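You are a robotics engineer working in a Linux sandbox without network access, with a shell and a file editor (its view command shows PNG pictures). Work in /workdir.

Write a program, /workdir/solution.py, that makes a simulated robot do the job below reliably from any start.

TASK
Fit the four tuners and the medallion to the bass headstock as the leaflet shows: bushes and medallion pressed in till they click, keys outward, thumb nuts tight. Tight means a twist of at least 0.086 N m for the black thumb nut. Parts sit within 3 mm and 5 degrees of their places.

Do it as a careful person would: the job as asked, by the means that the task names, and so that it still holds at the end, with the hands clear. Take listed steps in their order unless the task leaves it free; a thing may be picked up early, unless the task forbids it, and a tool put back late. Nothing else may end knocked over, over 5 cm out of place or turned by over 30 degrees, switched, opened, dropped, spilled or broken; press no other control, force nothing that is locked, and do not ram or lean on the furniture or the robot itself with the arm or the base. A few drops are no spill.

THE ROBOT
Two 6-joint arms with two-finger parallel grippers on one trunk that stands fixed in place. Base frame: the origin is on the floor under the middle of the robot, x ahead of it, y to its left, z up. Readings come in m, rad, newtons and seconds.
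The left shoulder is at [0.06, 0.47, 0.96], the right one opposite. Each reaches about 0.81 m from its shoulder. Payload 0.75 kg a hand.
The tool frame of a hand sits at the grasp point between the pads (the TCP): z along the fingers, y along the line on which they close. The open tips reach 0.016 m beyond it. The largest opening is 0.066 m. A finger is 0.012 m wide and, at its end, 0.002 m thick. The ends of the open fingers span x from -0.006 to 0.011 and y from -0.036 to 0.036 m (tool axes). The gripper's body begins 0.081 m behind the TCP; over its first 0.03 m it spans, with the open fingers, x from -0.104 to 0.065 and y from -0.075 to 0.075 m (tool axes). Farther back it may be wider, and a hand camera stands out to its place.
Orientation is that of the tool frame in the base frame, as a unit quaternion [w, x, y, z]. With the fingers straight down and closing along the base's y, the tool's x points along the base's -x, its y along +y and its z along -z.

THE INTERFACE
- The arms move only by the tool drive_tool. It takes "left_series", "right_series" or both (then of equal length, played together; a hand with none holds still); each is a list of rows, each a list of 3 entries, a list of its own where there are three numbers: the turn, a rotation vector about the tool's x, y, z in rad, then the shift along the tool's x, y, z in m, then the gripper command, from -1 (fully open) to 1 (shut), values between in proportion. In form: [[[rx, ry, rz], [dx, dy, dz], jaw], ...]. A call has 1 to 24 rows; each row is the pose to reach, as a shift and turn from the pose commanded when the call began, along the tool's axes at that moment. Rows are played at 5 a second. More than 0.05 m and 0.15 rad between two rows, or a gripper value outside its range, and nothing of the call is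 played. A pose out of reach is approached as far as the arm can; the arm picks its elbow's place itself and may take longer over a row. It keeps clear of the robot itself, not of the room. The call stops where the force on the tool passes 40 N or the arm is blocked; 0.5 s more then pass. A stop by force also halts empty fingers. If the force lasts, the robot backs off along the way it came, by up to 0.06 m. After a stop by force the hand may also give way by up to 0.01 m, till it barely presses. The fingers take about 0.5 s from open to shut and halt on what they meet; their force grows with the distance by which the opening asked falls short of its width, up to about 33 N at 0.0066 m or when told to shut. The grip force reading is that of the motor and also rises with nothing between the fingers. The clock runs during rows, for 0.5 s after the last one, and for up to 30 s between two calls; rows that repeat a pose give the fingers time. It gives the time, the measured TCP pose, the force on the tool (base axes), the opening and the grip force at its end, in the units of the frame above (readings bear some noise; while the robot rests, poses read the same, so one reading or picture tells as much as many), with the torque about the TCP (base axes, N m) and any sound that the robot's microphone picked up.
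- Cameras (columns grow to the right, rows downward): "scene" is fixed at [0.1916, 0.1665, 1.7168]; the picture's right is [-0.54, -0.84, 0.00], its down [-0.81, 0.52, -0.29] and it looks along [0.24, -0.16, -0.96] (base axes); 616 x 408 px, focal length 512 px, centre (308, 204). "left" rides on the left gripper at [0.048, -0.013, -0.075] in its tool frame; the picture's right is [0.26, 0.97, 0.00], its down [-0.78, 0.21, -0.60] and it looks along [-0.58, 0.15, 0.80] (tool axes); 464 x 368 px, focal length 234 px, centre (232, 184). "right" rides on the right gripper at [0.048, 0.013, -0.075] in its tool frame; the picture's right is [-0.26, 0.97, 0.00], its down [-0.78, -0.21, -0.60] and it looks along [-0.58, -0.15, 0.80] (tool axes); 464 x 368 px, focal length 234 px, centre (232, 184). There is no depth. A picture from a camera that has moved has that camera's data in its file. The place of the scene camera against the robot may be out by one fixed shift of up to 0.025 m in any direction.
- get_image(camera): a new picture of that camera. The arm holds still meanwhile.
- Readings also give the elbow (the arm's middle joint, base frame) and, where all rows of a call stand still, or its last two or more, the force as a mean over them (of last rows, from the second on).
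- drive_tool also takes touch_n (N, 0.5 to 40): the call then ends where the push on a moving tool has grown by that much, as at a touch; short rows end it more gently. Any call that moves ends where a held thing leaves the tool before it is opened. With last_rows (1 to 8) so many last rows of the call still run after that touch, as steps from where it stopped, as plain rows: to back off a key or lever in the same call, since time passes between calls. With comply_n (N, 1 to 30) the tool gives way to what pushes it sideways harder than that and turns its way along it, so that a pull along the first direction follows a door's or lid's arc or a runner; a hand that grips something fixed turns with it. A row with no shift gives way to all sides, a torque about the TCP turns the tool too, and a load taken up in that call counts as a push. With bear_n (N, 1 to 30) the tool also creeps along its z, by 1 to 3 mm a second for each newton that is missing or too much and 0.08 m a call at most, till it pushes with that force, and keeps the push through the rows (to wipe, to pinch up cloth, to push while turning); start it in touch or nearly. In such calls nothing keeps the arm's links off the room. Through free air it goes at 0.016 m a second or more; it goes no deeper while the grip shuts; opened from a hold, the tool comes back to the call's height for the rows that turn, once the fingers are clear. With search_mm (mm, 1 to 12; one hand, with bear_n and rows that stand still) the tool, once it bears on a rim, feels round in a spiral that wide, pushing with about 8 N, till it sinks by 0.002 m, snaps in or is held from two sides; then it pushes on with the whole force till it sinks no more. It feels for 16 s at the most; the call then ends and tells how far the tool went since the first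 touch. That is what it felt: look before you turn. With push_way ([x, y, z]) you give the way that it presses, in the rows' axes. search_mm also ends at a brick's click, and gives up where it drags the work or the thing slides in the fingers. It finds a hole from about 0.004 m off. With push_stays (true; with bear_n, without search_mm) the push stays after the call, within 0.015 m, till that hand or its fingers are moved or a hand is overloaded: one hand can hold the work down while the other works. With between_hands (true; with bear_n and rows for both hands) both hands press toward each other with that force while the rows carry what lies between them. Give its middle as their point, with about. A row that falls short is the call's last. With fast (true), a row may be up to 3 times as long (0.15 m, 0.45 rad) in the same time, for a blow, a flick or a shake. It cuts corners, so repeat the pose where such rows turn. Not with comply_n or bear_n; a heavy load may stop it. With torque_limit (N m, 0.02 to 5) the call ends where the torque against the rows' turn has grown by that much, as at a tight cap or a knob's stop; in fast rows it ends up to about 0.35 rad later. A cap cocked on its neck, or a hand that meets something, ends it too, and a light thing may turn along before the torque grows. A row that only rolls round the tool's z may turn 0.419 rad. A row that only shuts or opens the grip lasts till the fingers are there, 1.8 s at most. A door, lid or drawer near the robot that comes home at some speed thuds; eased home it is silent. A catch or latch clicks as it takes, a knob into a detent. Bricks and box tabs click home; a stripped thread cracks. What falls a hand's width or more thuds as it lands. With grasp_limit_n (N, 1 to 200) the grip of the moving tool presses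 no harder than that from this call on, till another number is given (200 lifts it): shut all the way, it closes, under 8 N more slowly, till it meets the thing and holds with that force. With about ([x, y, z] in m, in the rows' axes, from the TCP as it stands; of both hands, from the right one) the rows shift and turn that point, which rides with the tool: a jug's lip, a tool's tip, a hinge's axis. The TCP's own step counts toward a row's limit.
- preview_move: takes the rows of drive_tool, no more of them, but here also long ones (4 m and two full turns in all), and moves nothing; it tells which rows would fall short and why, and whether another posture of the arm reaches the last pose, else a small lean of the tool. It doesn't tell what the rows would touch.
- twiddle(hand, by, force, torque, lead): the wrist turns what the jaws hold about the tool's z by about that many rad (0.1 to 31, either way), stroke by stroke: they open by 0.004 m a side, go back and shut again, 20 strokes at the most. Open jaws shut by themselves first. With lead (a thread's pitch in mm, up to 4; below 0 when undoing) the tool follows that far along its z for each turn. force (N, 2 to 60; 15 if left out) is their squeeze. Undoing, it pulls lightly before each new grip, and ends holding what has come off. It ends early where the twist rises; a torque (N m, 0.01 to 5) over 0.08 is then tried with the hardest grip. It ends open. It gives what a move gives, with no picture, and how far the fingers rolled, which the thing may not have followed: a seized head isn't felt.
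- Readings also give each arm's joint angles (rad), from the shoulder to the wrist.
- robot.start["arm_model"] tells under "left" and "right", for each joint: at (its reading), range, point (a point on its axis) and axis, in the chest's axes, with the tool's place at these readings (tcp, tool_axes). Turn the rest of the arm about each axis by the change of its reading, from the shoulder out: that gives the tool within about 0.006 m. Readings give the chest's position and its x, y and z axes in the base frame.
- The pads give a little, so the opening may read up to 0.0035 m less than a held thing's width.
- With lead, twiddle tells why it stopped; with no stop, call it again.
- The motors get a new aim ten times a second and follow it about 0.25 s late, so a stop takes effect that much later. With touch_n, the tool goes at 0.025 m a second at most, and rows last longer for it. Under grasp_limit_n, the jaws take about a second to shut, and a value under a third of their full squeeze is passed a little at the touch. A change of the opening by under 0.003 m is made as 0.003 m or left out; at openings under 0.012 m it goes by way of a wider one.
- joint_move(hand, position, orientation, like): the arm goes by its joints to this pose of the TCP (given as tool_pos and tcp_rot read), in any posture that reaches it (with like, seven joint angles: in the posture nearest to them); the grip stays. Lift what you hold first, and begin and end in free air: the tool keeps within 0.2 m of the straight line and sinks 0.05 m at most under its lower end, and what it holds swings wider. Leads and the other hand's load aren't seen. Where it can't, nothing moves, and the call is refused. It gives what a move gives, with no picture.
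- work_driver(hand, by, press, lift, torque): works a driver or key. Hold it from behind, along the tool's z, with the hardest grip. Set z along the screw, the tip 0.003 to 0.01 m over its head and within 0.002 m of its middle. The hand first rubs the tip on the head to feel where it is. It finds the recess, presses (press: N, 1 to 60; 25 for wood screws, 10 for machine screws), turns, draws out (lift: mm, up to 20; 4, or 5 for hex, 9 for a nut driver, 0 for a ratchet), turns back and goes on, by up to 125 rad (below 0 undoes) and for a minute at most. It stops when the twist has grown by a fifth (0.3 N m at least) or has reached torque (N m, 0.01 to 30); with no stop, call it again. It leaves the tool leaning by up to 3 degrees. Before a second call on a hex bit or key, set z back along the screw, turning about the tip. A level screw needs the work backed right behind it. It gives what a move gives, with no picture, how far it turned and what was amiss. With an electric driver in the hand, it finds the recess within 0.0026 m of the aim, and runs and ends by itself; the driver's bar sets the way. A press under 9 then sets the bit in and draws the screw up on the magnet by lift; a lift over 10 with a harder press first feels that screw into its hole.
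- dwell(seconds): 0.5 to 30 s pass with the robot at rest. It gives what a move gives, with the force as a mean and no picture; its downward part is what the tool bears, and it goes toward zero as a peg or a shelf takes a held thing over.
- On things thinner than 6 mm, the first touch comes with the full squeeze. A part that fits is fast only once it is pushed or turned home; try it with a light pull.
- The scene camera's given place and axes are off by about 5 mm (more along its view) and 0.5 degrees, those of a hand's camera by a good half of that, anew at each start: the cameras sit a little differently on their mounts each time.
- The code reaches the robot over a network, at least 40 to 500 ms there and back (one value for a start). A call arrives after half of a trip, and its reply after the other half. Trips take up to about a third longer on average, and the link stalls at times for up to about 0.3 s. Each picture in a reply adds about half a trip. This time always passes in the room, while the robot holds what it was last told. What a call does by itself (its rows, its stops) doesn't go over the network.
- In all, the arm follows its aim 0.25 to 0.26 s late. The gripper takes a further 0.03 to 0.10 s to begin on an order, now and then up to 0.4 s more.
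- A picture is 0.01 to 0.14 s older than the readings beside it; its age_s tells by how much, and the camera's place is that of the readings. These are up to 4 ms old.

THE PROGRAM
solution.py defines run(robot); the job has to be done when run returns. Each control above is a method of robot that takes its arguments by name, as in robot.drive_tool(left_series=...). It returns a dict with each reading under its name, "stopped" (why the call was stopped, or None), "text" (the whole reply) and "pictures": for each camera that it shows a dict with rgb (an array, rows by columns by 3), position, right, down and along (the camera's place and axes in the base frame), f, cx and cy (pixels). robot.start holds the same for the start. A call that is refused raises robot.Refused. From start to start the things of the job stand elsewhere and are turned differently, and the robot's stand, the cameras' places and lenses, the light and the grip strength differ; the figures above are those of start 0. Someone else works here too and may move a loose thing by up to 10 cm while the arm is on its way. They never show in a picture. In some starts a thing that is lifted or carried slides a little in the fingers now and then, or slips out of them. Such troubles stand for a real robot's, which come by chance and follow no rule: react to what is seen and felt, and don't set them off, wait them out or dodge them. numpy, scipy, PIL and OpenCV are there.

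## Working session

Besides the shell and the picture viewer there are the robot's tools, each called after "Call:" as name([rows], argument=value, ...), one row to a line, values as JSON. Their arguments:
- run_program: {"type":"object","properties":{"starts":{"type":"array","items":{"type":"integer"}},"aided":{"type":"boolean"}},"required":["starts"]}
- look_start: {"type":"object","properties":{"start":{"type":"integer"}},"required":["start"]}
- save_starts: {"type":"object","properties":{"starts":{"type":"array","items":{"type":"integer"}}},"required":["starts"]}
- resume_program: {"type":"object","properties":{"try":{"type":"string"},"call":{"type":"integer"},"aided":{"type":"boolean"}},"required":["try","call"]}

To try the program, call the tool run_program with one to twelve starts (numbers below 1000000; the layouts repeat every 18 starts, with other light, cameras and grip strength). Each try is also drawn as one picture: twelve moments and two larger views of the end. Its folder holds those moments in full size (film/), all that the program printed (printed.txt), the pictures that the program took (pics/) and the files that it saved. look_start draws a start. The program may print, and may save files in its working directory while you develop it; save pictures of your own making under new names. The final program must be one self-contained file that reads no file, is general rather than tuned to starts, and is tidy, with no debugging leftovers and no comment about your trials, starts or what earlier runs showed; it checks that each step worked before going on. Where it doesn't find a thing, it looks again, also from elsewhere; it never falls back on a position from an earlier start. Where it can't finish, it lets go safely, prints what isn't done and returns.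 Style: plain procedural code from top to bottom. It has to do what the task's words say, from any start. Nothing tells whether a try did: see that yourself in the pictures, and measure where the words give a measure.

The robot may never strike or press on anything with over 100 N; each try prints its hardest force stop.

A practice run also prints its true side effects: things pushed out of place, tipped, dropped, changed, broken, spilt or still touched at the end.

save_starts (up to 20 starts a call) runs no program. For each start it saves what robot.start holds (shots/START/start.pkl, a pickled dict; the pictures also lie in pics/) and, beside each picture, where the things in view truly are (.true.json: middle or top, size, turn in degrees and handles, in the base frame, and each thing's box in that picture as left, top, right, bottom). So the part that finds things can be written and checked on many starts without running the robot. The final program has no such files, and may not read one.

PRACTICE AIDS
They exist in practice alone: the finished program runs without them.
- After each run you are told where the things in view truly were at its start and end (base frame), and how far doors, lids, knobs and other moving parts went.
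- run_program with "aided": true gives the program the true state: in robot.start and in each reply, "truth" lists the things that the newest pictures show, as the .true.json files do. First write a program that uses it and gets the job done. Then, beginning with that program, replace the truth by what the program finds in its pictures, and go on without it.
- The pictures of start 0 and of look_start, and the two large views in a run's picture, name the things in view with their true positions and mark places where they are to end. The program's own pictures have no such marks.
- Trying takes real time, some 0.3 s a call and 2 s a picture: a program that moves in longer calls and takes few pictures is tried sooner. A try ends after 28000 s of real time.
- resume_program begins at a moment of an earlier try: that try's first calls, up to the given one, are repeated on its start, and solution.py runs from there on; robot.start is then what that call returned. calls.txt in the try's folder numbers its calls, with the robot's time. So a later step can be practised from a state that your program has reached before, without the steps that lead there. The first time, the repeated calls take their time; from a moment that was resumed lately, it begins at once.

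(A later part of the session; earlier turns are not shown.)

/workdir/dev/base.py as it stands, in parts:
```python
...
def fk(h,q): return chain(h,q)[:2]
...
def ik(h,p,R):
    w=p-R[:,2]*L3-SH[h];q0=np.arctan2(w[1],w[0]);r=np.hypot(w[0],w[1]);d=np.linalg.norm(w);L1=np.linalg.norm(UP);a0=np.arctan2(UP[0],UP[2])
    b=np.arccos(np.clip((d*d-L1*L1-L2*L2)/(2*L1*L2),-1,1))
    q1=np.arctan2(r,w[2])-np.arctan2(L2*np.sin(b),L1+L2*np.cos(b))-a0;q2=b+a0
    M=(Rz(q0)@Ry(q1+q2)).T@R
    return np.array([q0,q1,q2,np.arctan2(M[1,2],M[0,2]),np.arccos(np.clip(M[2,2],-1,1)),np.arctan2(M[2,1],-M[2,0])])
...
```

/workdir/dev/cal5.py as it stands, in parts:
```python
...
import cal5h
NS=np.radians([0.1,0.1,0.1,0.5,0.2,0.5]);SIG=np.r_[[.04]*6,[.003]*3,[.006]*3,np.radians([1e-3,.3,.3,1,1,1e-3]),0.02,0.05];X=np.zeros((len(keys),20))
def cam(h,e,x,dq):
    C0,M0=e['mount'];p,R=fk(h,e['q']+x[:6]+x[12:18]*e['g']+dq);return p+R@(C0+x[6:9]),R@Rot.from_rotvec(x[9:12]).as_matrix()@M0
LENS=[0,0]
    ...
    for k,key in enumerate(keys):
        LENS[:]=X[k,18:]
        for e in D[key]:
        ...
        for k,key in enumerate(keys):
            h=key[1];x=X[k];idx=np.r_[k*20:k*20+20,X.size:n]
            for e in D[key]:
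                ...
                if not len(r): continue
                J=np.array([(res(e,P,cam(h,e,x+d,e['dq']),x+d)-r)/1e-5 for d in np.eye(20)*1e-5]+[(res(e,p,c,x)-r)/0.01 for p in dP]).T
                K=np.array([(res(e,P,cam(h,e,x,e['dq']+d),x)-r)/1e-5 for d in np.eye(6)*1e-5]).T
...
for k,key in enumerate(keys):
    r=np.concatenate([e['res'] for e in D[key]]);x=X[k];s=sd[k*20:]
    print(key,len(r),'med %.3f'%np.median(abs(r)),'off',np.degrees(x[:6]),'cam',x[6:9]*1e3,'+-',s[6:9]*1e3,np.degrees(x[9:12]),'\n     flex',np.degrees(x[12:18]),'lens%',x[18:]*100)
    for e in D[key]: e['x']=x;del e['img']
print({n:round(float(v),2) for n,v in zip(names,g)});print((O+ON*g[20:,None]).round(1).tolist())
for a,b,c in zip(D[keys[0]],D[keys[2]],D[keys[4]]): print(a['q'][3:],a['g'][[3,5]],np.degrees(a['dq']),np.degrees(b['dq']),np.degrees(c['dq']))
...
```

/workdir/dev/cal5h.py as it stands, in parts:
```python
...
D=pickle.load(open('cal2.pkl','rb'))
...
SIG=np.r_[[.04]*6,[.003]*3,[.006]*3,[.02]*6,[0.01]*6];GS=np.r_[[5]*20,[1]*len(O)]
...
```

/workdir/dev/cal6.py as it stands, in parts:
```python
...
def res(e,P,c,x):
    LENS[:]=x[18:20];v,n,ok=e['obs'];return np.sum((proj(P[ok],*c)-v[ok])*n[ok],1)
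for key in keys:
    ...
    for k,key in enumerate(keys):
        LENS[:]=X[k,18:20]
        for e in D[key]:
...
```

```bash
cd /workdir/dev; python3 - <<'E'
s=open('cal5.py').read()
s=s.replace("0.02,0.05];X=np.zeros((len(keys),20))","""1e-5,1e-5];GS=GS*1.;GS[[3,4,5,7]]=0.001
MODE=sys.argv[1]
for key in keys:
    for e in D[key]: pass
    LL=[e for e in pickle.load(open(f'/workdir/runs/{key[0]}/log.pkl','rb')) if e['kind']=='pic' and e['cam']==key[1]]
    for e,l in zip(D[key],LL):
        R=fk(key[1],e['q'])[1];e['q']=ik(key[1],l['pic']['position']-R@e['mount'][0],R);q=e['q']-[0,0.7,1,0,1,0]
        e['B']={'none':[],'f1':[np.sin(q),np.cos(q)-1],'f2':[np.sin(q),np.cos(q)-1,np.sin(2*q),np.cos(2*q)-1],'dir':[e['dir']],'sg':[np.tanh(e['g']/0.02)*[0,0,0,1,1,1]],'lin':[np.ones(6)*a for a in np.r_[q[0]-np.sign(q[0])*.7,q[1],q[2],q[4],np.sin(q[5]),np.cos(q[5])]]}[MODE]
NB=len(e['B']);NP=20+6*NB;SIG=np.r_[SIG,[0.015]*(6*NB)];X=np.zeros((len(keys),NP))""")
s=s.replace("x[12:18]*e['g']+dq)","x[12:18]*e['g']+dq+sum(b*c for b,c in zip(e['B'],x[20:].reshape(-1,6))))")
s=s.replace("x[18:];","x[18:20];").replace("X[k,18:]","X[k,18:20]").replace("k*20:k*20+20","k*NP:k*NP+NP").replace("np.eye(20)","np.eye(NP)").replace("sd[k*20:]","sd[k*NP:]").replace("'lens%',x[18:]*100","'dq',np.degrees(np.std([e['dq'] for e in D[key]],0)),'ex',np.degrees(x[20:32])")
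s=s[:s.index(";print((O+ON")].replace("    print(key,len(r)","    if key[1]=='left': print(key,len(r)")
open('cal7.py','w').write(s)
E
for m in none f1 f2 dir sg lin; do echo $m; python3 cal7.py $m; done
```

```text
none
('007_start0', 'left') 4768 med 0.173 off [-1.87 -0.72  1.18  5.18 -1.74 -1.57] cam [-1.63 -0.13  1.43] +- [ 0.19  0.35  0.52] [ 0.01 -0.09 -0.03] 
     flex [ 0.00  0.06 -0.14  0.21 -0.11  0.00] dq [ 0.05  0.08  0.04  0.26  0.10  0.19] ex []
('007_start1', 'left') 4636 med 0.204 off [ 1.29 -0.14  1.07 -2.56  0.80 -3.75] cam [-2.88  1.49  6.81] +- [ 0.19  0.34  0.49] [ 0.04 -0.09 -0.09] 
     flex [ 0.00  0.02 -0.28  0.04  0.08 -0.00] dq [ 0.04  0.05  0.05  0.16  0.13  0.18] ex []
('007_start8', 'left') 4697 med 0.187 off [-0.30  0.36  0.38  1.86  1.50  1.05] cam [ 0.14  1.26 -0.67] +- [ 0.18  0.36  0.50] [-0.17 -0.30  0.01] 
     flex [ 0.00  0.04 -0.35  0.14  0.26 -0.00] dq [ 0.04  0.05  0.05  0.10  0.08  0.11] ex []
{'hx': 533.09, 'hy': 63.11, 'hz': 783.93, 'a': 21.0, 'b': 35.0, 'c': 10.0, 'r': 8.84, 'my': -87.0, 'mr': 2.8, 'sx0': 342.33, 'sx1': 379.96, 'sy0': -241.78, 'sy1': 201.67, 'sz': 748.17, 'nr': 2.48, 'nz': 775.47, 'pr': 5.05, 'pz': 792.4, 'br': 7.3, 'bz': 764.0}
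f1
('007_start0', 'left') 4769 med 0.171 off [-2.26 -0.65  0.37  5.18 -1.67 -1.54] cam [-1.65 -0.16  1.56] +- [ 0.24  0.35  0.53] [-0.00 -0.08 -0.03] 
     flex [ 0.00  0.05  0.06  0.22 -0.26  0.00] dq [ 0.04  0.07  0.03  0.22  0.09  0.17] ex [-0.39  0.16  0.40  0.04 -0.08 -0.12 -0.31 -0.41  0.35 -0.00 -0.06  0.05]
('007_start1', 'left') 4637 med 0.205 off [ 0.97 -0.97  0.23 -2.56  0.89 -3.80] cam [-2.92  1.44  6.98] +- [ 0.24  0.34  0.51] [ 0.05 -0.08 -0.09] 
     flex [ 0.00  0.11 -0.08  0.02 -0.03 -0.00] dq [ 0.04  0.05  0.04  0.17  0.14  0.18] ex [-0.35 -0.41  0.40  0.00 -0.09 -0.04 -0.18 -0.40  0.30  0.00 -0.22 -0.01]
('007_start8', 'left') 4695 med 0.187 off [-0.59 -0.56 -1.09  1.85  1.51  1.04] cam [-0.08  1.21 -0.34] +- [ 0.24  0.36  0.52] [-0.16 -0.34  0.01] 
     flex [ 0.00  0.14 -0.00  0.24  0.56 -0.00] dq [ 0.03  0.04  0.03  0.12  0.07  0.13] ex [-0.22 -0.32  0.70 -0.04  0.19 -0.09 -0.38 -0.44  0.25 -0.00 -0.23  0.01]
{'hx': 532.96, 'hy': 62.92, 'hz': 783.8, 'a': 21.0, 'b': 35.0, 'c': 10.0, 'r': 8.84, 'my': -87.0, 'mr': 2.8, 'sx0': 342.32, 'sx1': 379.93, 'sy0': -241.75, 'sy1': 201.46, 'sz': 748.19, 'nr': 2.49, 'nz': 775.45, 'pr': 5.04, 'pz': 792.37, 'br': 7.3, 'bz': 764.0}
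f2
('007_start0', 'left') 4769 med 0.172 off [-2.35 -0.98  0.71  5.18 -1.61 -1.65] cam [-1.65 -0.18  1.37] +- [ 0.25  0.35  0.54] [-0.01 -0.09 -0.03] 
     flex [ 0.00  0.08 -0.05  0.24 -0.10  0.00] dq [ 0.03  0.07  0.03  0.22  0.09  0.15] ex [-0.07  0.03  0.35  0.03 -0.17 -0.05 -0.03 -0.11 -0.11 -0.00 -0.05 -0.04]
('007_start1', 'left') 4641 med 0.208 off [ 0.82 -1.45  0.51 -2.56  0.93 -3.69] cam [-2.87  1.40  6.58] +- [ 0.25  0.34  0.51] [ 0.05 -0.08 -0.09] 
     flex [ 0.00  0.17 -0.17  0.01 -0.02 -0.00] dq [ 0.04  0.04  0.04  0.16  0.13  0.16] ex [-0.13 -0.14  0.39 -0.00  0.32 -0.10 -0.05 -0.10 -0.06  0.00 -0.00  0.07]
('007_start8', 'left') 4696 med 0.186 off [-0.40 -0.89 -0.86  1.84  1.57  1.06] cam [-0.06  1.22 -0.69] +- [ 0.24  0.36  0.52] [-0.15 -0.34  0.01] 
     flex [ 0.00  0.18 -0.08  0.23  0.55 -0.00] dq [ 0.03  0.04  0.03  0.13  0.06  0.13] ex [ 0.00 -0.12  0.37 -0.04  0.01 -0.11 -0.05 -0.10 -0.11 -0.00 -0.07  0.01]
{'hx': 532.96, 'hy': 62.93, 'hz': 784.4, 'a': 21.0, 'b': 35.0, 'c': 10.0, 'r': 8.84, 'my': -87.0, 'mr': 2.8, 'sx0': 342.31, 'sx1': 379.91, 'sy0': -241.75, 'sy1': 201.51, 'sz': 748.78, 'nr': 2.48, 'nz': 776.05, 'pr': 5.03, 'pz': 792.93, 'br': 7.3, 'bz': 764.0}
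dir
('007_start0', 'left') 4768 med 0.173 off [-1.88 -0.53  0.90  5.19 -1.79 -1.59] cam [-1.66 -0.16  1.33] +- [ 0.19  0.35  0.52] [-0.00 -0.09 -0.03] 
     flex [ 0.00  0.04 -0.07  0.21 -0.06  0.00] dq [ 0.04  0.07  0.04  0.25  0.09  0.18] ex [-0.05  0.06  0.07 -0.01  0.02  0.05]
('007_start1', 'left') 4638 med 0.206 off [ 1.28 -0.15  1.13 -2.56  0.75 -3.76] cam [-2.90  1.48  6.96] +- [ 0.19  0.34  0.50] [ 0.04 -0.09 -0.09] 
     flex [ 0.00  0.02 -0.28  0.03  0.10 -0.00] dq [ 0.04  0.05  0.05  0.14  0.13  0.17] ex [-0.02 -0.03 -0.02  0.30  0.04 -0.01]
('007_start8', 'left') 4696 med 0.189 off [-0.31  0.43  0.24  1.87  1.46  1.04] cam [ 0.11  1.27 -0.54] +- [ 0.19  0.36  0.51] [-0.17 -0.30  0.01] 
     flex [ 0.00  0.03 -0.31  0.15  0.31 -0.00] dq [ 0.04  0.05  0.05  0.09  0.07  0.11] ex [-0.03  0.01  0.03  0.05 -0.01  0.00]
{'hx': 533.04, 'hy': 63.06, 'hz': 783.62, 'a': 21.0, 'b': 35.0, 'c': 10.0, 'r': 8.84, 'my': -87.0, 'mr': 2.8, 'sx0': 342.34, 'sx1': 379.96, 'sy0': -241.78, 'sy1': 201.58, 'sz': 747.89, 'nr': 2.48, 'nz': 775.2, 'pr': 5.05, 'pz': 792.13, 'br': 7.3, 'bz': 764.0}
sg
('007_start0', 'left') 4765 med 0.174 off [-1.87 -0.72  1.17  5.17 -1.75 -1.51] cam [-1.61 -0.12  1.41] +- [ 0.19  0.35  0.52] [-0.00 -0.09 -0.03] 
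     flex [ 0.00  0.06 -0.14  0.26 -0.15  0.00] dq [ 0.05  0.08  0.04  0.26  0.10  0.18] ex [ 0.00  0.00  0.00 -0.03  0.01  0.22]
('007_start1', 'left') 4639 med 0.204 off [ 1.29 -0.10  1.04 -2.51  0.81 -3.78] cam [-2.88  1.49  6.81] +- [ 0.19  0.34  0.49] [ 0.04 -0.10 -0.09] 
     flex [ 0.00  0.01 -0.26 -0.07  0.27  0.00] dq [ 0.04  0.05  0.05  0.15  0.13  0.17] ex [ 0.00  0.00  0.00  0.07 -0.08 -0.06]
('007_start8', 'left') 4699 med 0.189 off [-0.30  0.36  0.38  1.90  1.47  1.04] cam [ 0.14  1.25 -0.64] +- [ 0.19  0.36  0.51] [-0.15 -0.31  0.01] 
     flex [ 0.00  0.04 -0.35  0.00  0.17 -0.00] dq [ 0.05  0.05  0.05  0.09  0.07  0.11] ex [ 0.00  0.00  0.00  0.08  0.04 -0.06]
{'hx': 533.09, 'hy': 63.11, 'hz': 783.89, 'a': 21.0, 'b': 35.0, 'c': 10.0, 'r': 8.84, 'my': -87.0, 'mr': 2.8, 'sx0': 342.35, 'sx1': 379.97, 'sy0': -241.77, 'sy1': 201.66, 'sz': 748.13, 'nr': 2.48, 'nz': 775.41, 'pr': 5.04, 'pz': 792.34, 'br': 7.3, 'bz': 764.0}
lin
('007_start0', 'left') 4763 med 0.172 off [-2.01  0.21  0.30  5.31 -1.91 -1.70] cam [-0.70 -0.15  1.36] +- [ 0.81  1.02  1.10] [ 0.06 -0.01 -0.03] 
     flex [ 0.00 -0.04  0.11 -0.01 -0.05 -0.00] dq [ 0.02  0.02  0.02  0.09  0.04  0.07] ex [-0.38 -1.15  1.11  0.08 -0.19 -0.21  0.52  0.01  0.10  0.20 -0.14  0.08]
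('007_start1', 'left') 4634 med 0.207 off [ 1.25  0.47 -0.24 -2.57  0.81 -3.76] cam [-1.85  1.25  7.24] +- [ 0.80  0.91  1.05] [-0.02  0.12 -0.09] 
     flex [ 0.00 -0.03  0.03 -0.02 -0.22  0.00] dq [ 0.03  0.03  0.03  0.13  0.09  0.18] ex [-0.50  0.58 -1.00  0.09 -0.05 -0.03 -0.22 -0.19 -0.04 -0.14  0.12  0.08]
('007_start8', 'left') 4694 med 0.186 off [-0.39  0.75 -1.53  1.90  1.68  0.99] cam [ 0.99  0.76  1.04] +- [ 0.78  0.98  1.06] [-0.05 -0.07  0.01] 
     flex [ 0.00 -0.01  0.12 -0.01 -0.04 -0.00] dq [ 0.02  0.02  0.02  0.09  0.05  0.10] ex [-0.53  0.14 -0.77  0.32  0.26 -0.42 -0.02 -0.06 -0.41  0.10  0.08 -0.05]
{'hx': 532.96, 'hy': 62.9, 'hz': 782.61, 'a': 21.0, 'b': 35.0, 'c': 10.0, 'r': 8.84, 'my': -87.0, 'mr': 2.8, 'sx0': 342.3, 'sx1': 379.89, 'sy0': -241.76, 'sy1': 201.51, 'sz': 746.97, 'nr': 2.48, 'nz': 774.19, 'pr': 5.03, 'pz': 791.04, 'br': 7.3, 'bz': 764.0}
```

```bash
cd /workdir; ls; ls dev; ls runs; cat dev/base.py
```

```text
dev
pics
runs
shots
solution.py
start0
v
base.py
cal1.pkl
cal1.py
cal2.pkl
cal2.py
cal3.py
cal3_dir.pkl
cal3_gain.pkl
cal3_none.pkl
cal3_sg.pkl
cal4.py
cal4h.py
cal5.pkl
cal5.py
cal5h.py
cal6.py
cal7.py
dir.txt
gain.txt
geo.py
kin0.py
mont.py
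none.txt
o1.py
o2.py
outline.npy
plot.py
s2.py
s3.py
sg.txt
sysid.py
002_start13
003_start0
004_start1
004_start2
005_start1
006_start1
007_start0
007_start1
007_start8
import numpy as np, cv2, pickle, time
from scipy.spatial.transform import Rotation as Rot
np.set_printoptions(precision=4,suppress=True,linewidth=200)
def quat_R(q): return Rot.from_quat([q[1],q[2],q[3],q[0]]).as_matrix()
def pose(r,h): return np.array(r[h+'_tool_pos']),quat_R(r[h+'_tcp_rot'])
def Rz(a): c,s=np.cos(a),np.sin(a); return np.array([[c,-s,0],[s,c,0],[0,0,1.]])
def Ry(a): c,s=np.cos(a),np.sin(a); return np.array([[c,0,s],[0,1.,0],[-s,0,c]])
def Rx(a): c,s=np.cos(a),np.sin(a); return np.array([[1.,0,0],[0,c,-s],[0,s,c]])
SH={'left':np.array([0.06,0.47,0.96]),'right':np.array([0.06,-0.47,0.96])}
SG={'left':np.array([-1,1,1,-1,1,-1.]),'right':np.ones(6)}
UP=np.array([0.0595,0,0.3]);L2=0.3;L3=0.1997
def joints(r,h): return np.delete(np.array(r[h+'_joint angles']),2)*SG[h]
def chain(h,q):
    R0=Rz(q[0]);R1=R0@Ry(q[1]);R2=R1@Ry(q[2]);R3=R2@Rz(q[3]);R4=R3@Ry(q[4]);R5=R4@Rz(q[5])
    s=SH[h];e=s+R1@UP;w=e+R2[:,2]*L2;p=w+R5[:,2]*L3
    ax=np.array([R0[:,2],R1[:,1],R2[:,1],R3[:,2],R4[:,1],R5[:,2]]);pt=np.array([s,s,e,w,w,w])
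    return p,R5,ax,pt
def fk(h,q): return chain(h,q)[:2]
def jac(h,q):
    p,R,ax,pt=chain(h,q); return np.vstack([np.cross(ax,p-pt).T,ax.T])
def ik(h,p,R):
    w=p-R[:,2]*L3-SH[h];q0=np.arctan2(w[1],w[0]);r=np.hypot(w[0],w[1]);d=np.linalg.norm(w);L1=np.linalg.norm(UP);a0=np.arctan2(UP[0],UP[2])
    b=np.arccos(np.clip((d*d-L1*L1-L2*L2)/(2*L1*L2),-1,1))
    q1=np.arctan2(r,w[2])-np.arctan2(L2*np.sin(b),L1+L2*np.cos(b))-a0;q2=b+a0
    M=(Rz(q0)@Ry(q1+q2)).T@R
    return np.array([q0,q1,q2,np.arctan2(M[1,2],M[0,2]),np.arccos(np.clip(M[2,2],-1,1)),np.arctan2(M[2,1],-M[2,0])])
DOWN=np.diag([-1.,1.,-1.])
def att(head,lean,roll=0): return Rz(head)@Ry(-lean)@DOWN@Rz(roll)
def azim(h,p): return np.arctan2(p[1]-SH[h][1],p[0]-SH[h][0])
S={}
LOG=[]
def init(robot):
    S['robot']=robot; S['r']=robot.start
    for h in('left','right'):
        p,R=pose(robot.start,h); S[h]=dict(p=p,R=R,jaw=-1.)
def strip(r): return {k:v for k,v in r.items() if k not in('pictures','truth')}
def go(h,p=None,R=None,jaw=None,step=0.04,hold=1,quiet=False,**kw):
    c=S[h]
    p=c['p'] if p is None else np.array(p,float); R=c['R'] if R is None else R
    jaw=c['jaw'] if jaw is None else jaw
    while True:
        d=c['R'].T@(p-c['p']); w=Rot.from_matrix(c['R'].T@R).as_rotvec()
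        n=max(1,int(np.ceil(max(np.linalg.norm(d)/step,np.linalg.norm(w)/0.14))))
        m=min(n,24-hold)
        rows=[[list(w*k/n),list(d*k/n),jaw] for k in range(1,m+1)]
        rows+=[rows[-1]]*hold
        r=S['robot'].drive_tool(**{h+'_series':rows},**kw)
        c['p']=c['p']+c['R']@d*m/n; c['R']=c['R']@Rot.from_rotvec(w*m/n).as_matrix(); c['jaw']=jaw
        S['r']=r
        if m==n or r['stopped']: break
    pm,Rm=pose(r,h)
    LOG.append(dict(kind='move',h=h,p=c['p'],R=c['R'],r=strip(r)))
    if not quiet: print(h,'t',r['time'],'cmd',np.round(c['p'],4),'err',np.round((pm-c['p'])*1000,1),'rerr',np.round(np.degrees(Rot.from_matrix(Rm@c['R'].T).as_rotvec()),2),'F',r[h+'_wrist_force'],'gap',r[h+'_finger_gap'],r[h+'_finger_force'],'stop',r['stopped'])
    return r
def snap(cam,tag=''):
    r=S['robot'].get_image(camera=cam)
    LOG.append(dict(kind='pic',tag=tag,cam=cam,pic=r['pictures'][cam],r=strip(S['r']),truth=r.get('truth')))
    return r
def save(): pickle.dump(LOG,open('log.pkl','wb'))
def goq(h,p,R,jaw=None,hold=1):
    c=S[h];jaw=c['jaw'] if jaw is None else jaw
    qa=ik(h,c['p'],c['R']);qb=ik(h,np.array(p,float),R)
    n=1
    while True:
        P=[fk(h,qa+(qb-qa)*k/n) for k in range(n+1)]
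        if all(np.linalg.norm(a[0]-b[0])<0.04 and Rot.from_matrix(a[1].T@b[1]).magnitude()<0.13 for a,b in zip(P,P[1:])): break
        n+=1
    P=P[1:]+[P[-1]]*hold
    for i in range(0,len(P),20):
        rows=[[list(Rot.from_matrix(c['R'].T@R).as_rotvec()),list(c['R'].T@(p-c['p'])),jaw] for p,R in P[i:i+20]]
        r=S['robot'].drive_tool(**{h+'_series':rows});S['r']=r
        c['p'],c['R']=P[i:i+20][-1];c['jaw']=jaw
    pm,Rm=pose(r,h)
    LOG.append(dict(kind='move',h=h,p=c['p'],R=c['R'],r=strip(r)))
    if r['stopped'] or np.linalg.norm(pm-c['p'])>0.025: print(h,r['time'],c['p'],pm,r['stopped'],r['text'][-300:])
    return r
def at(h,p,lean,roll=0,dhead=0,**kw):
    return goq(h,p,att(azim(h,p)+np.radians(dhead),np.radians(lean),np.radians(roll)),**kw)
```

View /workdir/start0/pics/000_scene.png

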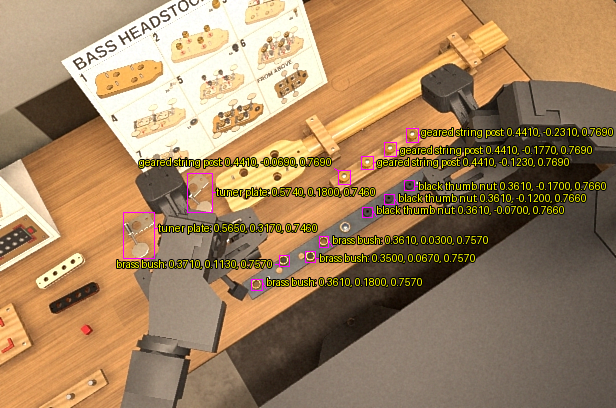

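```bash
cd /workdir; cat solution.py | sed -n '/^def run/,$p'; cat dev/mont.py; ls runs/007_start0 runs/007_start0/pics | head -120
```

```text
def run(robot):
    init(robot)
    at('right',[0.30,-0.33,1.0],0)
    h='left'
    for p,lean,roll,dh in [([0.42,0.12,0.98],0,-45,0),([0.48,0.25,0.95],0,-25,0),([0.44,0.05,0.92],0,-45,0),([0.51,0.06,0.86],22,0,0),([0.55,0.02,0.85],24,0,0),([0.36,0.12,0.83],22,0,0),([0.36,-0.06,0.84],22,0,0),
        ([0.42,0.12,0.92],10,-90,0),([0.45,0.15,0.92],25,-168,0),([0.45,0.16,0.81],25,-168,0),([0.43,0.28,0.80],10,-168,0),([0.36,0.15,0.82],25,-168,0),([0.36,0.03,0.82],25,-168,0),([0.36,-0.07,0.83],25,-168,0),([0.36,-0.15,0.84],35,-168,0),
        ([0.44,-0.09,0.86],35,-168,0),([0.53,0.05,0.92],30,-168,0),([0.51,0.11,0.85],22,-168,0),([0.51,0.04,0.85],22,-168,0),([0.55,0.02,0.85],24,-168,0),([0.55,0.09,0.85],22,-168,0),([0.55,0.09,0.88],22,-168,0),([0.53,-0.02,0.85],30,-168,0),([0.50,0.09,0.87],5,-168,0),([0.50,0.09,0.87],5,-90,0),([0.50,0.09,0.87],5,0,0),([0.50,0.09,0.87],5,90,0),([0.50,0.09,0.87],5,160,0)]:
        at(h,p,lean,roll,dh);snap(h)
    at(h,[0.33,0.33,1.0],0);snap('scene')
    h='right'
    for p,lean,roll,dh in [([0.40,-0.10,0.98],0,45,0),([0.44,-0.05,0.92],0,45,0),([0.50,0.0,0.88],25,0,0),([0.44,-0.15,0.86],25,0,0),([0.36,-0.12,0.83],22,0,0),([0.42,-0.12,0.92],10,90,0),([0.42,-0.15,0.92],25,168,0),([0.36,-0.2,0.83],25,168,0),([0.36,-0.02,0.82],25,168,0),([0.44,-0.2,0.86],30,168,0),([0.50,-0.05,0.92],30,168,0),([0.53,-0.02,0.87],22,168,0),([0.51,0.04,0.87],30,168,0)]:
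        at(h,p,lean,roll,dh);snap(h)
    at('right',[0.30,-0.33,1.0],0)
    save()
import sys, cv2, numpy as np
def mont(files,out,cols=3,scale=1.0,crop=None):
    ims=[]
    for f in files:
        im=cv2.imread(f) if isinstance(f,str) else f
        if crop: im=im[crop[1]:crop[3],crop[0]:crop[2]]
        im=cv2.resize(im,None,fx=scale,fy=scale,interpolation=cv2.INTER_CUBIC if scale>1 else cv2.INTER_AREA)
        if isinstance(f,str): cv2.putText(im,f.split('/')[-1][:-4],(3,14),0,0.5,(0,255,0),1)
        ims.append(im)
    H=max(i.shape[0] for i in ims);W=max(i.shape[1] for i in ims)
    rows=(len(ims)+cols-1)//cols
    o=np.zeros((rows*H,cols*W,3),np.uint8)
    for k,im in enumerate(ims): o[k//cols*H:k//cols*H+im.shape[0],k%cols*W:k%cols*W+im.shape[1]]=im
    cv2.imwrite(out,o)
if __name__=='__main__':
    import glob
    a=sys.argv[1].split(':'); run=sorted(glob.glob(f'/workdir/runs/{int(a[0]):03d}_*'+('t'+a[1] if a[1:] else '')))[0]
    cols=int(sys.argv[2]);scale=float(sys.argv[3])
    crop=None; args=sys.argv[4:]
    if ',' in args[0]: crop=[int(x) for x in args[0].split(',')]; args=args[1:]
    allf=sorted(glob.glob(run+'/pics/*.png'),key=lambda f:int(f.split('/')[-1].split('_')[0]))
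    fs=[]
    for a in args:
        lo,hi=(a.split('-')+[a])[:2] if '-' in a else (a,a)
        fs+=[f for f in allf if int(lo)<=int(f.split('/')[-1].split('_')[0])<=int(hi)]
    mont(fs,'/workdir/v/m.png',cols,scale,crop)
runs/007_start0:
calls.txt
film
film.png
log.pkl
pics
printed.txt
solution.py

runs/007_start0/pics:
000_left.json
000_left.png
000_right.json
000_right.png
000_scene.json
000_scene.png
003_left.json
003_left.png
006_left.json
006_left.png
008_left.json
008_left.png
010_left.json
010_left.png
013_left.json
013_left.png
015_left.json
015_left.png
017_left.json
017_left.png
020_left.json
020_left.png
022_left.json
022_left.png
024_left.json
024_left.png
027_left.json
027_left.png
029_left.json
029_left.png
032_left.json
032_left.png
034_left.json
034_left.png
036_left.json
036_left.png
038_left.json
038_left.png
041_left.json
041_left.png
043_left.json
043_left.png
045_left.json
045_left.png
047_left.json
047_left.png
050_left.json
050_left.png
052_left.json
052_left.png
054_left.json
054_left.png
056_left.json
056_left.png
059_left.json
059_left.png
061_left.json
061_left.png
064_left.json
064_left.png
066_left.json
066_left.png
070_scene.json
070_scene.png
072_right.json
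072_right.png
074_right.json
074_right.png
077_right.json
077_right.png
079_right.json
079_right.png
081_right.json
081_right.png
084_right.json
084_right.png
086_right.json
086_right.png
088_right.json
088_right.png
091_right.json
091_right.png
093_right.json
093_right.png
096_right.json
096_right.png
098_right.json
098_right.png
100_right.json
100_right.png
```

```bash
cd /workdir; cat dev/cal2.py; echo ------; cat dev/cal5h.py
```

```text
from cal1 import *
import itertools
HOLES=np.array([[21,25,0],[21,-45,0],[-21,45,0],[-21,-25,0]])*1e-3+[0.531,0.065,0.79]
def blobs(rgb):
    g=cv2.GaussianBlur(rgb[...,:2].mean(2).astype(np.float32),(0,0),1)
    bg=cv2.morphologyEx(g,cv2.MORPH_CLOSE,cv2.getStructuringElement(cv2.MORPH_ELLIPSE,(55,55)))
    m=((g<0.62*bg)&(bg>110)).astype(np.uint8)
    out=[]
    for c in cv2.findContours(m,cv2.RETR_EXTERNAL,cv2.CHAIN_APPROX_NONE)[0]:
        if len(c)<20: continue
        (x,y),(a,b),t=cv2.fitEllipse(c)
        if abs(cv2.contourArea(c)/(np.pi*a*b/4+1e-6)-1)<0.03 and a>0.4*b: out.append([x+.5,y+.5,b/2])
    return np.array(out).reshape(-1,3)
D=pickle.load(open('cal1.pkl','rb'))
for (run,h),L in D.items():
    C0,M0=L[0]['mount']
    for e in L: e['b']=blobs(e['rgb'])
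    x=np.zeros(18)
    for it,tol in enumerate((45,20,8,4)):
        for e in L:
            C,M=camera(h,e['q'],x,C0,M0);u=proj(HOLES,C,M);rad=0.009*234.5/((HOLES-C)@M[:,2]);b=e['b'];e['m']=[]
            best=0
            for i in range(4):
                for j in range(len(b)):
                    s=b[j,:2]-u[i]
                    if np.linalg.norm(s)>tol: continue
                    m=[(k,l) for k in range(4) for l in range(len(b)) if np.linalg.norm(u[k]+s-b[l,:2])<min(tol,rad[k]) and 0.75<b[l,2]/rad[k]<1.4]
                    if len(m)>best and (len(m)>=3 or it): best=len(m);e['m']=m
        def res(x):
            r=[x[:6]/0.05,x[6:9]/0.003,x[9:12]/0.006,x[12:]/0.03]
            for e in L:
                u=proj(HOLES,*camera(h,e['q'],x,C0,M0))
                r+=[u[k]-e['b'][l,:2] for k,l in e['m']]
            return np.concatenate(r)
        s=least_squares(res,x,loss='soft_l1',x_scale=0.01);x=s.x
    print(run,h,'n',len(s.fun),'med',np.median(abs(s.fun)).round(2),'p80',np.percentile(abs(s.fun),80).round(2),'\n  off',np.degrees(s.x[:6]).round(2),'cam',(s.x[6:9]*1e3).round(1),np.degrees(s.x[9:12]).round(2),'flex',np.degrees(s.x[12:]).round(2))
    for e in L: e['cam']=camera(h,e['q'],x,C0,M0)
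pickle.dump(D,open('cal2.pkl','wb'))
------
from cal1 import *
from scipy.interpolate import PchipInterpolator, CubicSpline
D=pickle.load(open('cal2.pkl','rb'))
O=np.array([(817,323),(775,329),(745,345),(718,373),(690,395),(650,406),(600,408),(500,409),(400,410),(280,410.5),(200,411),(160,411),(125,409),(95,399),(77,378),(70,345),(75,300),(79,255),(74,215),(66,175),(70,130),(80,102),(100,81),(125,71),(160,69),(200,69),(280,69.5),(400,70),(500,71),(600,72),(650,74),(690,87),(720,111),(745,138),(775,153),(817,157)])
O=np.stack([(240-O[:,1])*0.25,(400-O[:,0])*0.25],1)
tt=np.r_[0,np.cumsum(np.linalg.norm(np.diff(O,axis=0),axis=1))];ON=CubicSpline(tt,O)(tt,1)@[[0,1],[-1,0]]
LUM=np.array([.4,.5,.1]);BLUE=np.array([-1,0,1.])
def ring(c,r,n,z=0):
    a=np.arange(n)*2*np.pi/n;N=np.stack([np.cos(a),np.sin(a),0*a],1);return np.r_[c[:2],z]+N*r,N
def line(a,b,n,z):
    a=np.r_[a,z];b=np.r_[b,z];d=(b-a)/np.linalg.norm(b-a);return a+(b-a)*np.linspace(0,1,n)[:,None],np.tile([d[1],-d[0],0],(n,1))
names=['hx','hy','hz','a','b','c','r','my','mr','sx0','sx1','sy0','sy1','sz','nr','nz','pr','pz','br','bz']
G0=np.r_[[531,65,790,21,35,10,8.8,-87,2.8,342,380,-243,205,750,2.7,776,4.8,792,7.3,764],np.zeros(len(O))]
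def model(g):
    hx,hy,hz,a,b,c,r,my,mr,sx0,sx1,sy0,sy1,sz,nr,nz,pr,pz,br,bz=g[:20];o=np.array([hx,hy,hz]);E=[]
    for x,y in((a,b-c),(a,-b-c),(-a,b+c),(-a,c-b)):
        P,N=ring([x,y],r,32);E.append((P+o,N,-LUM,0))
    P,N=ring([0,my],mr,12);E.append((P+o,N,-LUM,1))
    cs=CubicSpline(tt,O+ON*g[20:,None]);s=np.arange(2,tt[-1]-2,3.);T=cs(s,1);T/=np.linalg.norm(T,axis=1)[:,None]
    E.append((np.c_[cs(s),0*s]+o,np.c_[-T[:,1],T[:,0],0*s],LUM,2))
    for p,q,n in(([sx1,-238],[sx1,200],90),([376,sy1],[346,sy1],12),([sx0,200],[sx0,-238],90),([346,sy0],[376,sy0],12)): E.append((*line(p,q,n,sz),BLUE,3))
    for k in range(4):
        E.append((*ring([361,-70-50*k],nr,10,nz),-LUM,4));E.append((*ring([441,-69-54*k],pr,12,pz),BLUE,5))
    return np.vstack([e[0] for e in E])*1e-3,np.vstack([e[1] for e in E]),np.vstack([np.tile(e[2],(len(e[0]),1)) for e in E]),np.concatenate([[e[3]]*len(e[0]) for e in E])
def edges(img,free,C,M,P,N,Dc,W):
    T=np.cross([0,0,1],N);u=proj(P,C,M);t=proj(P+T*1e-4,C,M)-u;n=t@[[0,1],[-1,0]];n/=np.linalg.norm(n,axis=1)[:,None]
    n*=np.sign(np.sum(n*(proj(P+N*1e-4,C,M)-u),1))[:,None]
    s=np.arange(-W-1,W+1.01,0.25);g=(u[:,None]+n[:,None]*s[:,None]-0.5).astype(np.float32)
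    pr=np.einsum('nsc,nc->ns',cv2.remap(img,g[...,0],g[...,1],cv2.INTER_CUBIC),Dc)
    ok=cv2.remap(free,g[...,0],g[...,1],cv2.INTER_NEAREST).min(1)>0
    sc=pr[:,:-6]-pr[:,6:];k=sc[:,1:-1].argmax(1)+1;i=np.arange(len(k));a,b,c=sc[i,k-1],sc[i,k],sc[i,k+1]
    d=s[k+3]+0.125*(a-c)/np.minimum(a-2*b+c,-1e-9)
    ok&=(b>=a)&(b>=c)&(b>8)&((P-C)@M[:,2]>0.02)
    return u+n*d[:,None],n,ok
keys=list(D);X=np.zeros((len(keys),24));g=G0.copy()
for k,key in enumerate(keys):
    L=D[key];dark=np.percentile([e['rgb'].max(2) for e in L],85,axis=0)<75
    free=(~cv2.dilate(dark.astype(np.uint8),np.ones((7,7))).astype(bool)).astype(np.uint8)
    for e in L: e['img']=cv2.GaussianBlur(e['rgb'].astype(np.float32),(0,0),0.7);e['free']=free;e['g']=grav(key[1],e['q'])
    for a,e in zip([L[0]]+L,L): e['dir']=np.sign(e['q']-a['q'])*(abs(e['q']-a['q'])>0.02)
def cam(h,e,x):
    C0,M0=e['mount'];p,R=fk(h,e['q']+x[:6]+x[12:18]*e['g']+x[18:24]*EXTRA(e));return p+R@(C0+x[6:9]),R@Rot.from_rotvec(x[9:12]).as_matrix()@M0
EXTRA={'none':lambda e:0,'dir':lambda e:e['dir'],'gain':lambda e:e['q']-[0,0.7,1,0,1,0],'sg':lambda e:np.tanh(e['g']/0.03)*[0,0,0,1,1,1]}['none']
SIG=np.r_[[.04]*6,[.003]*3,[.006]*3,[.02]*6,[0.01]*6];GS=np.r_[[5]*20,[1]*len(O)]
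def resk(k,x,P):
    r=[]
    for e in D[keys[k]]:
        v,n,ok=e['obs'];r.append(np.sum((proj(P[ok],*cam(keys[k][1],e,x))-v[ok])*n[ok],1))
    return np.concatenate(r)
```

```bash
cd /workdir; python3 dev/mont.py 7:0 3 1 22 24 29 32 34 38 43 45 47
```

```text
(no output)
```

View /workdir/v/m.png

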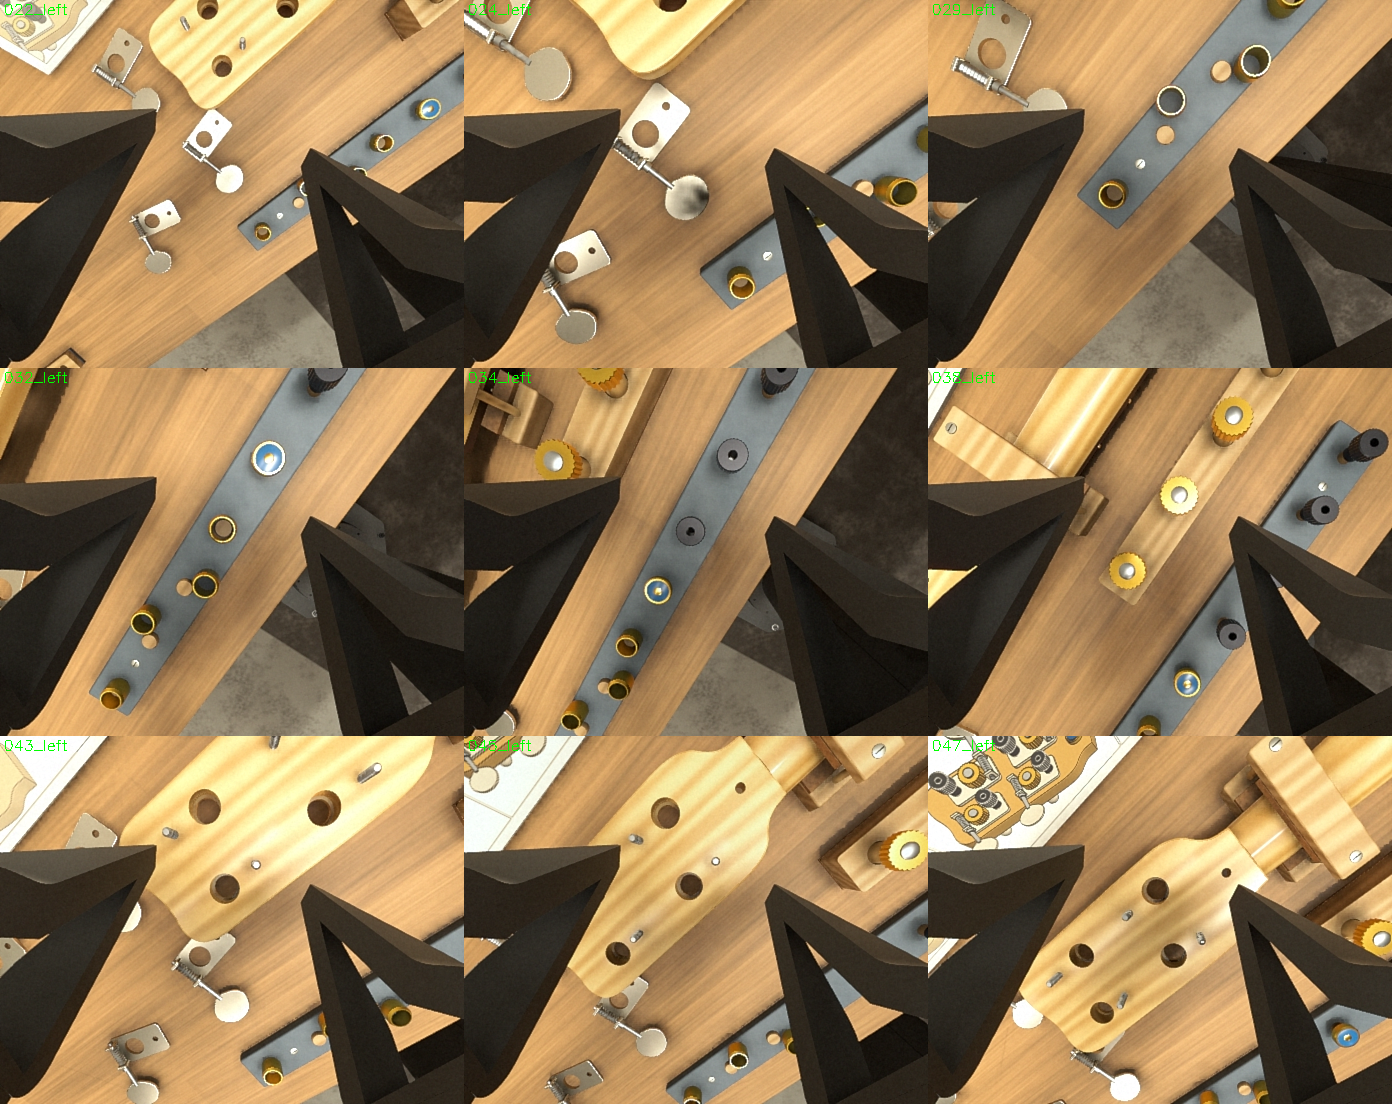

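```bash
cd /workdir; python3 dev/mont.py 7:0 2 1.5 8 10 15 17
```

```text
(no output)
```

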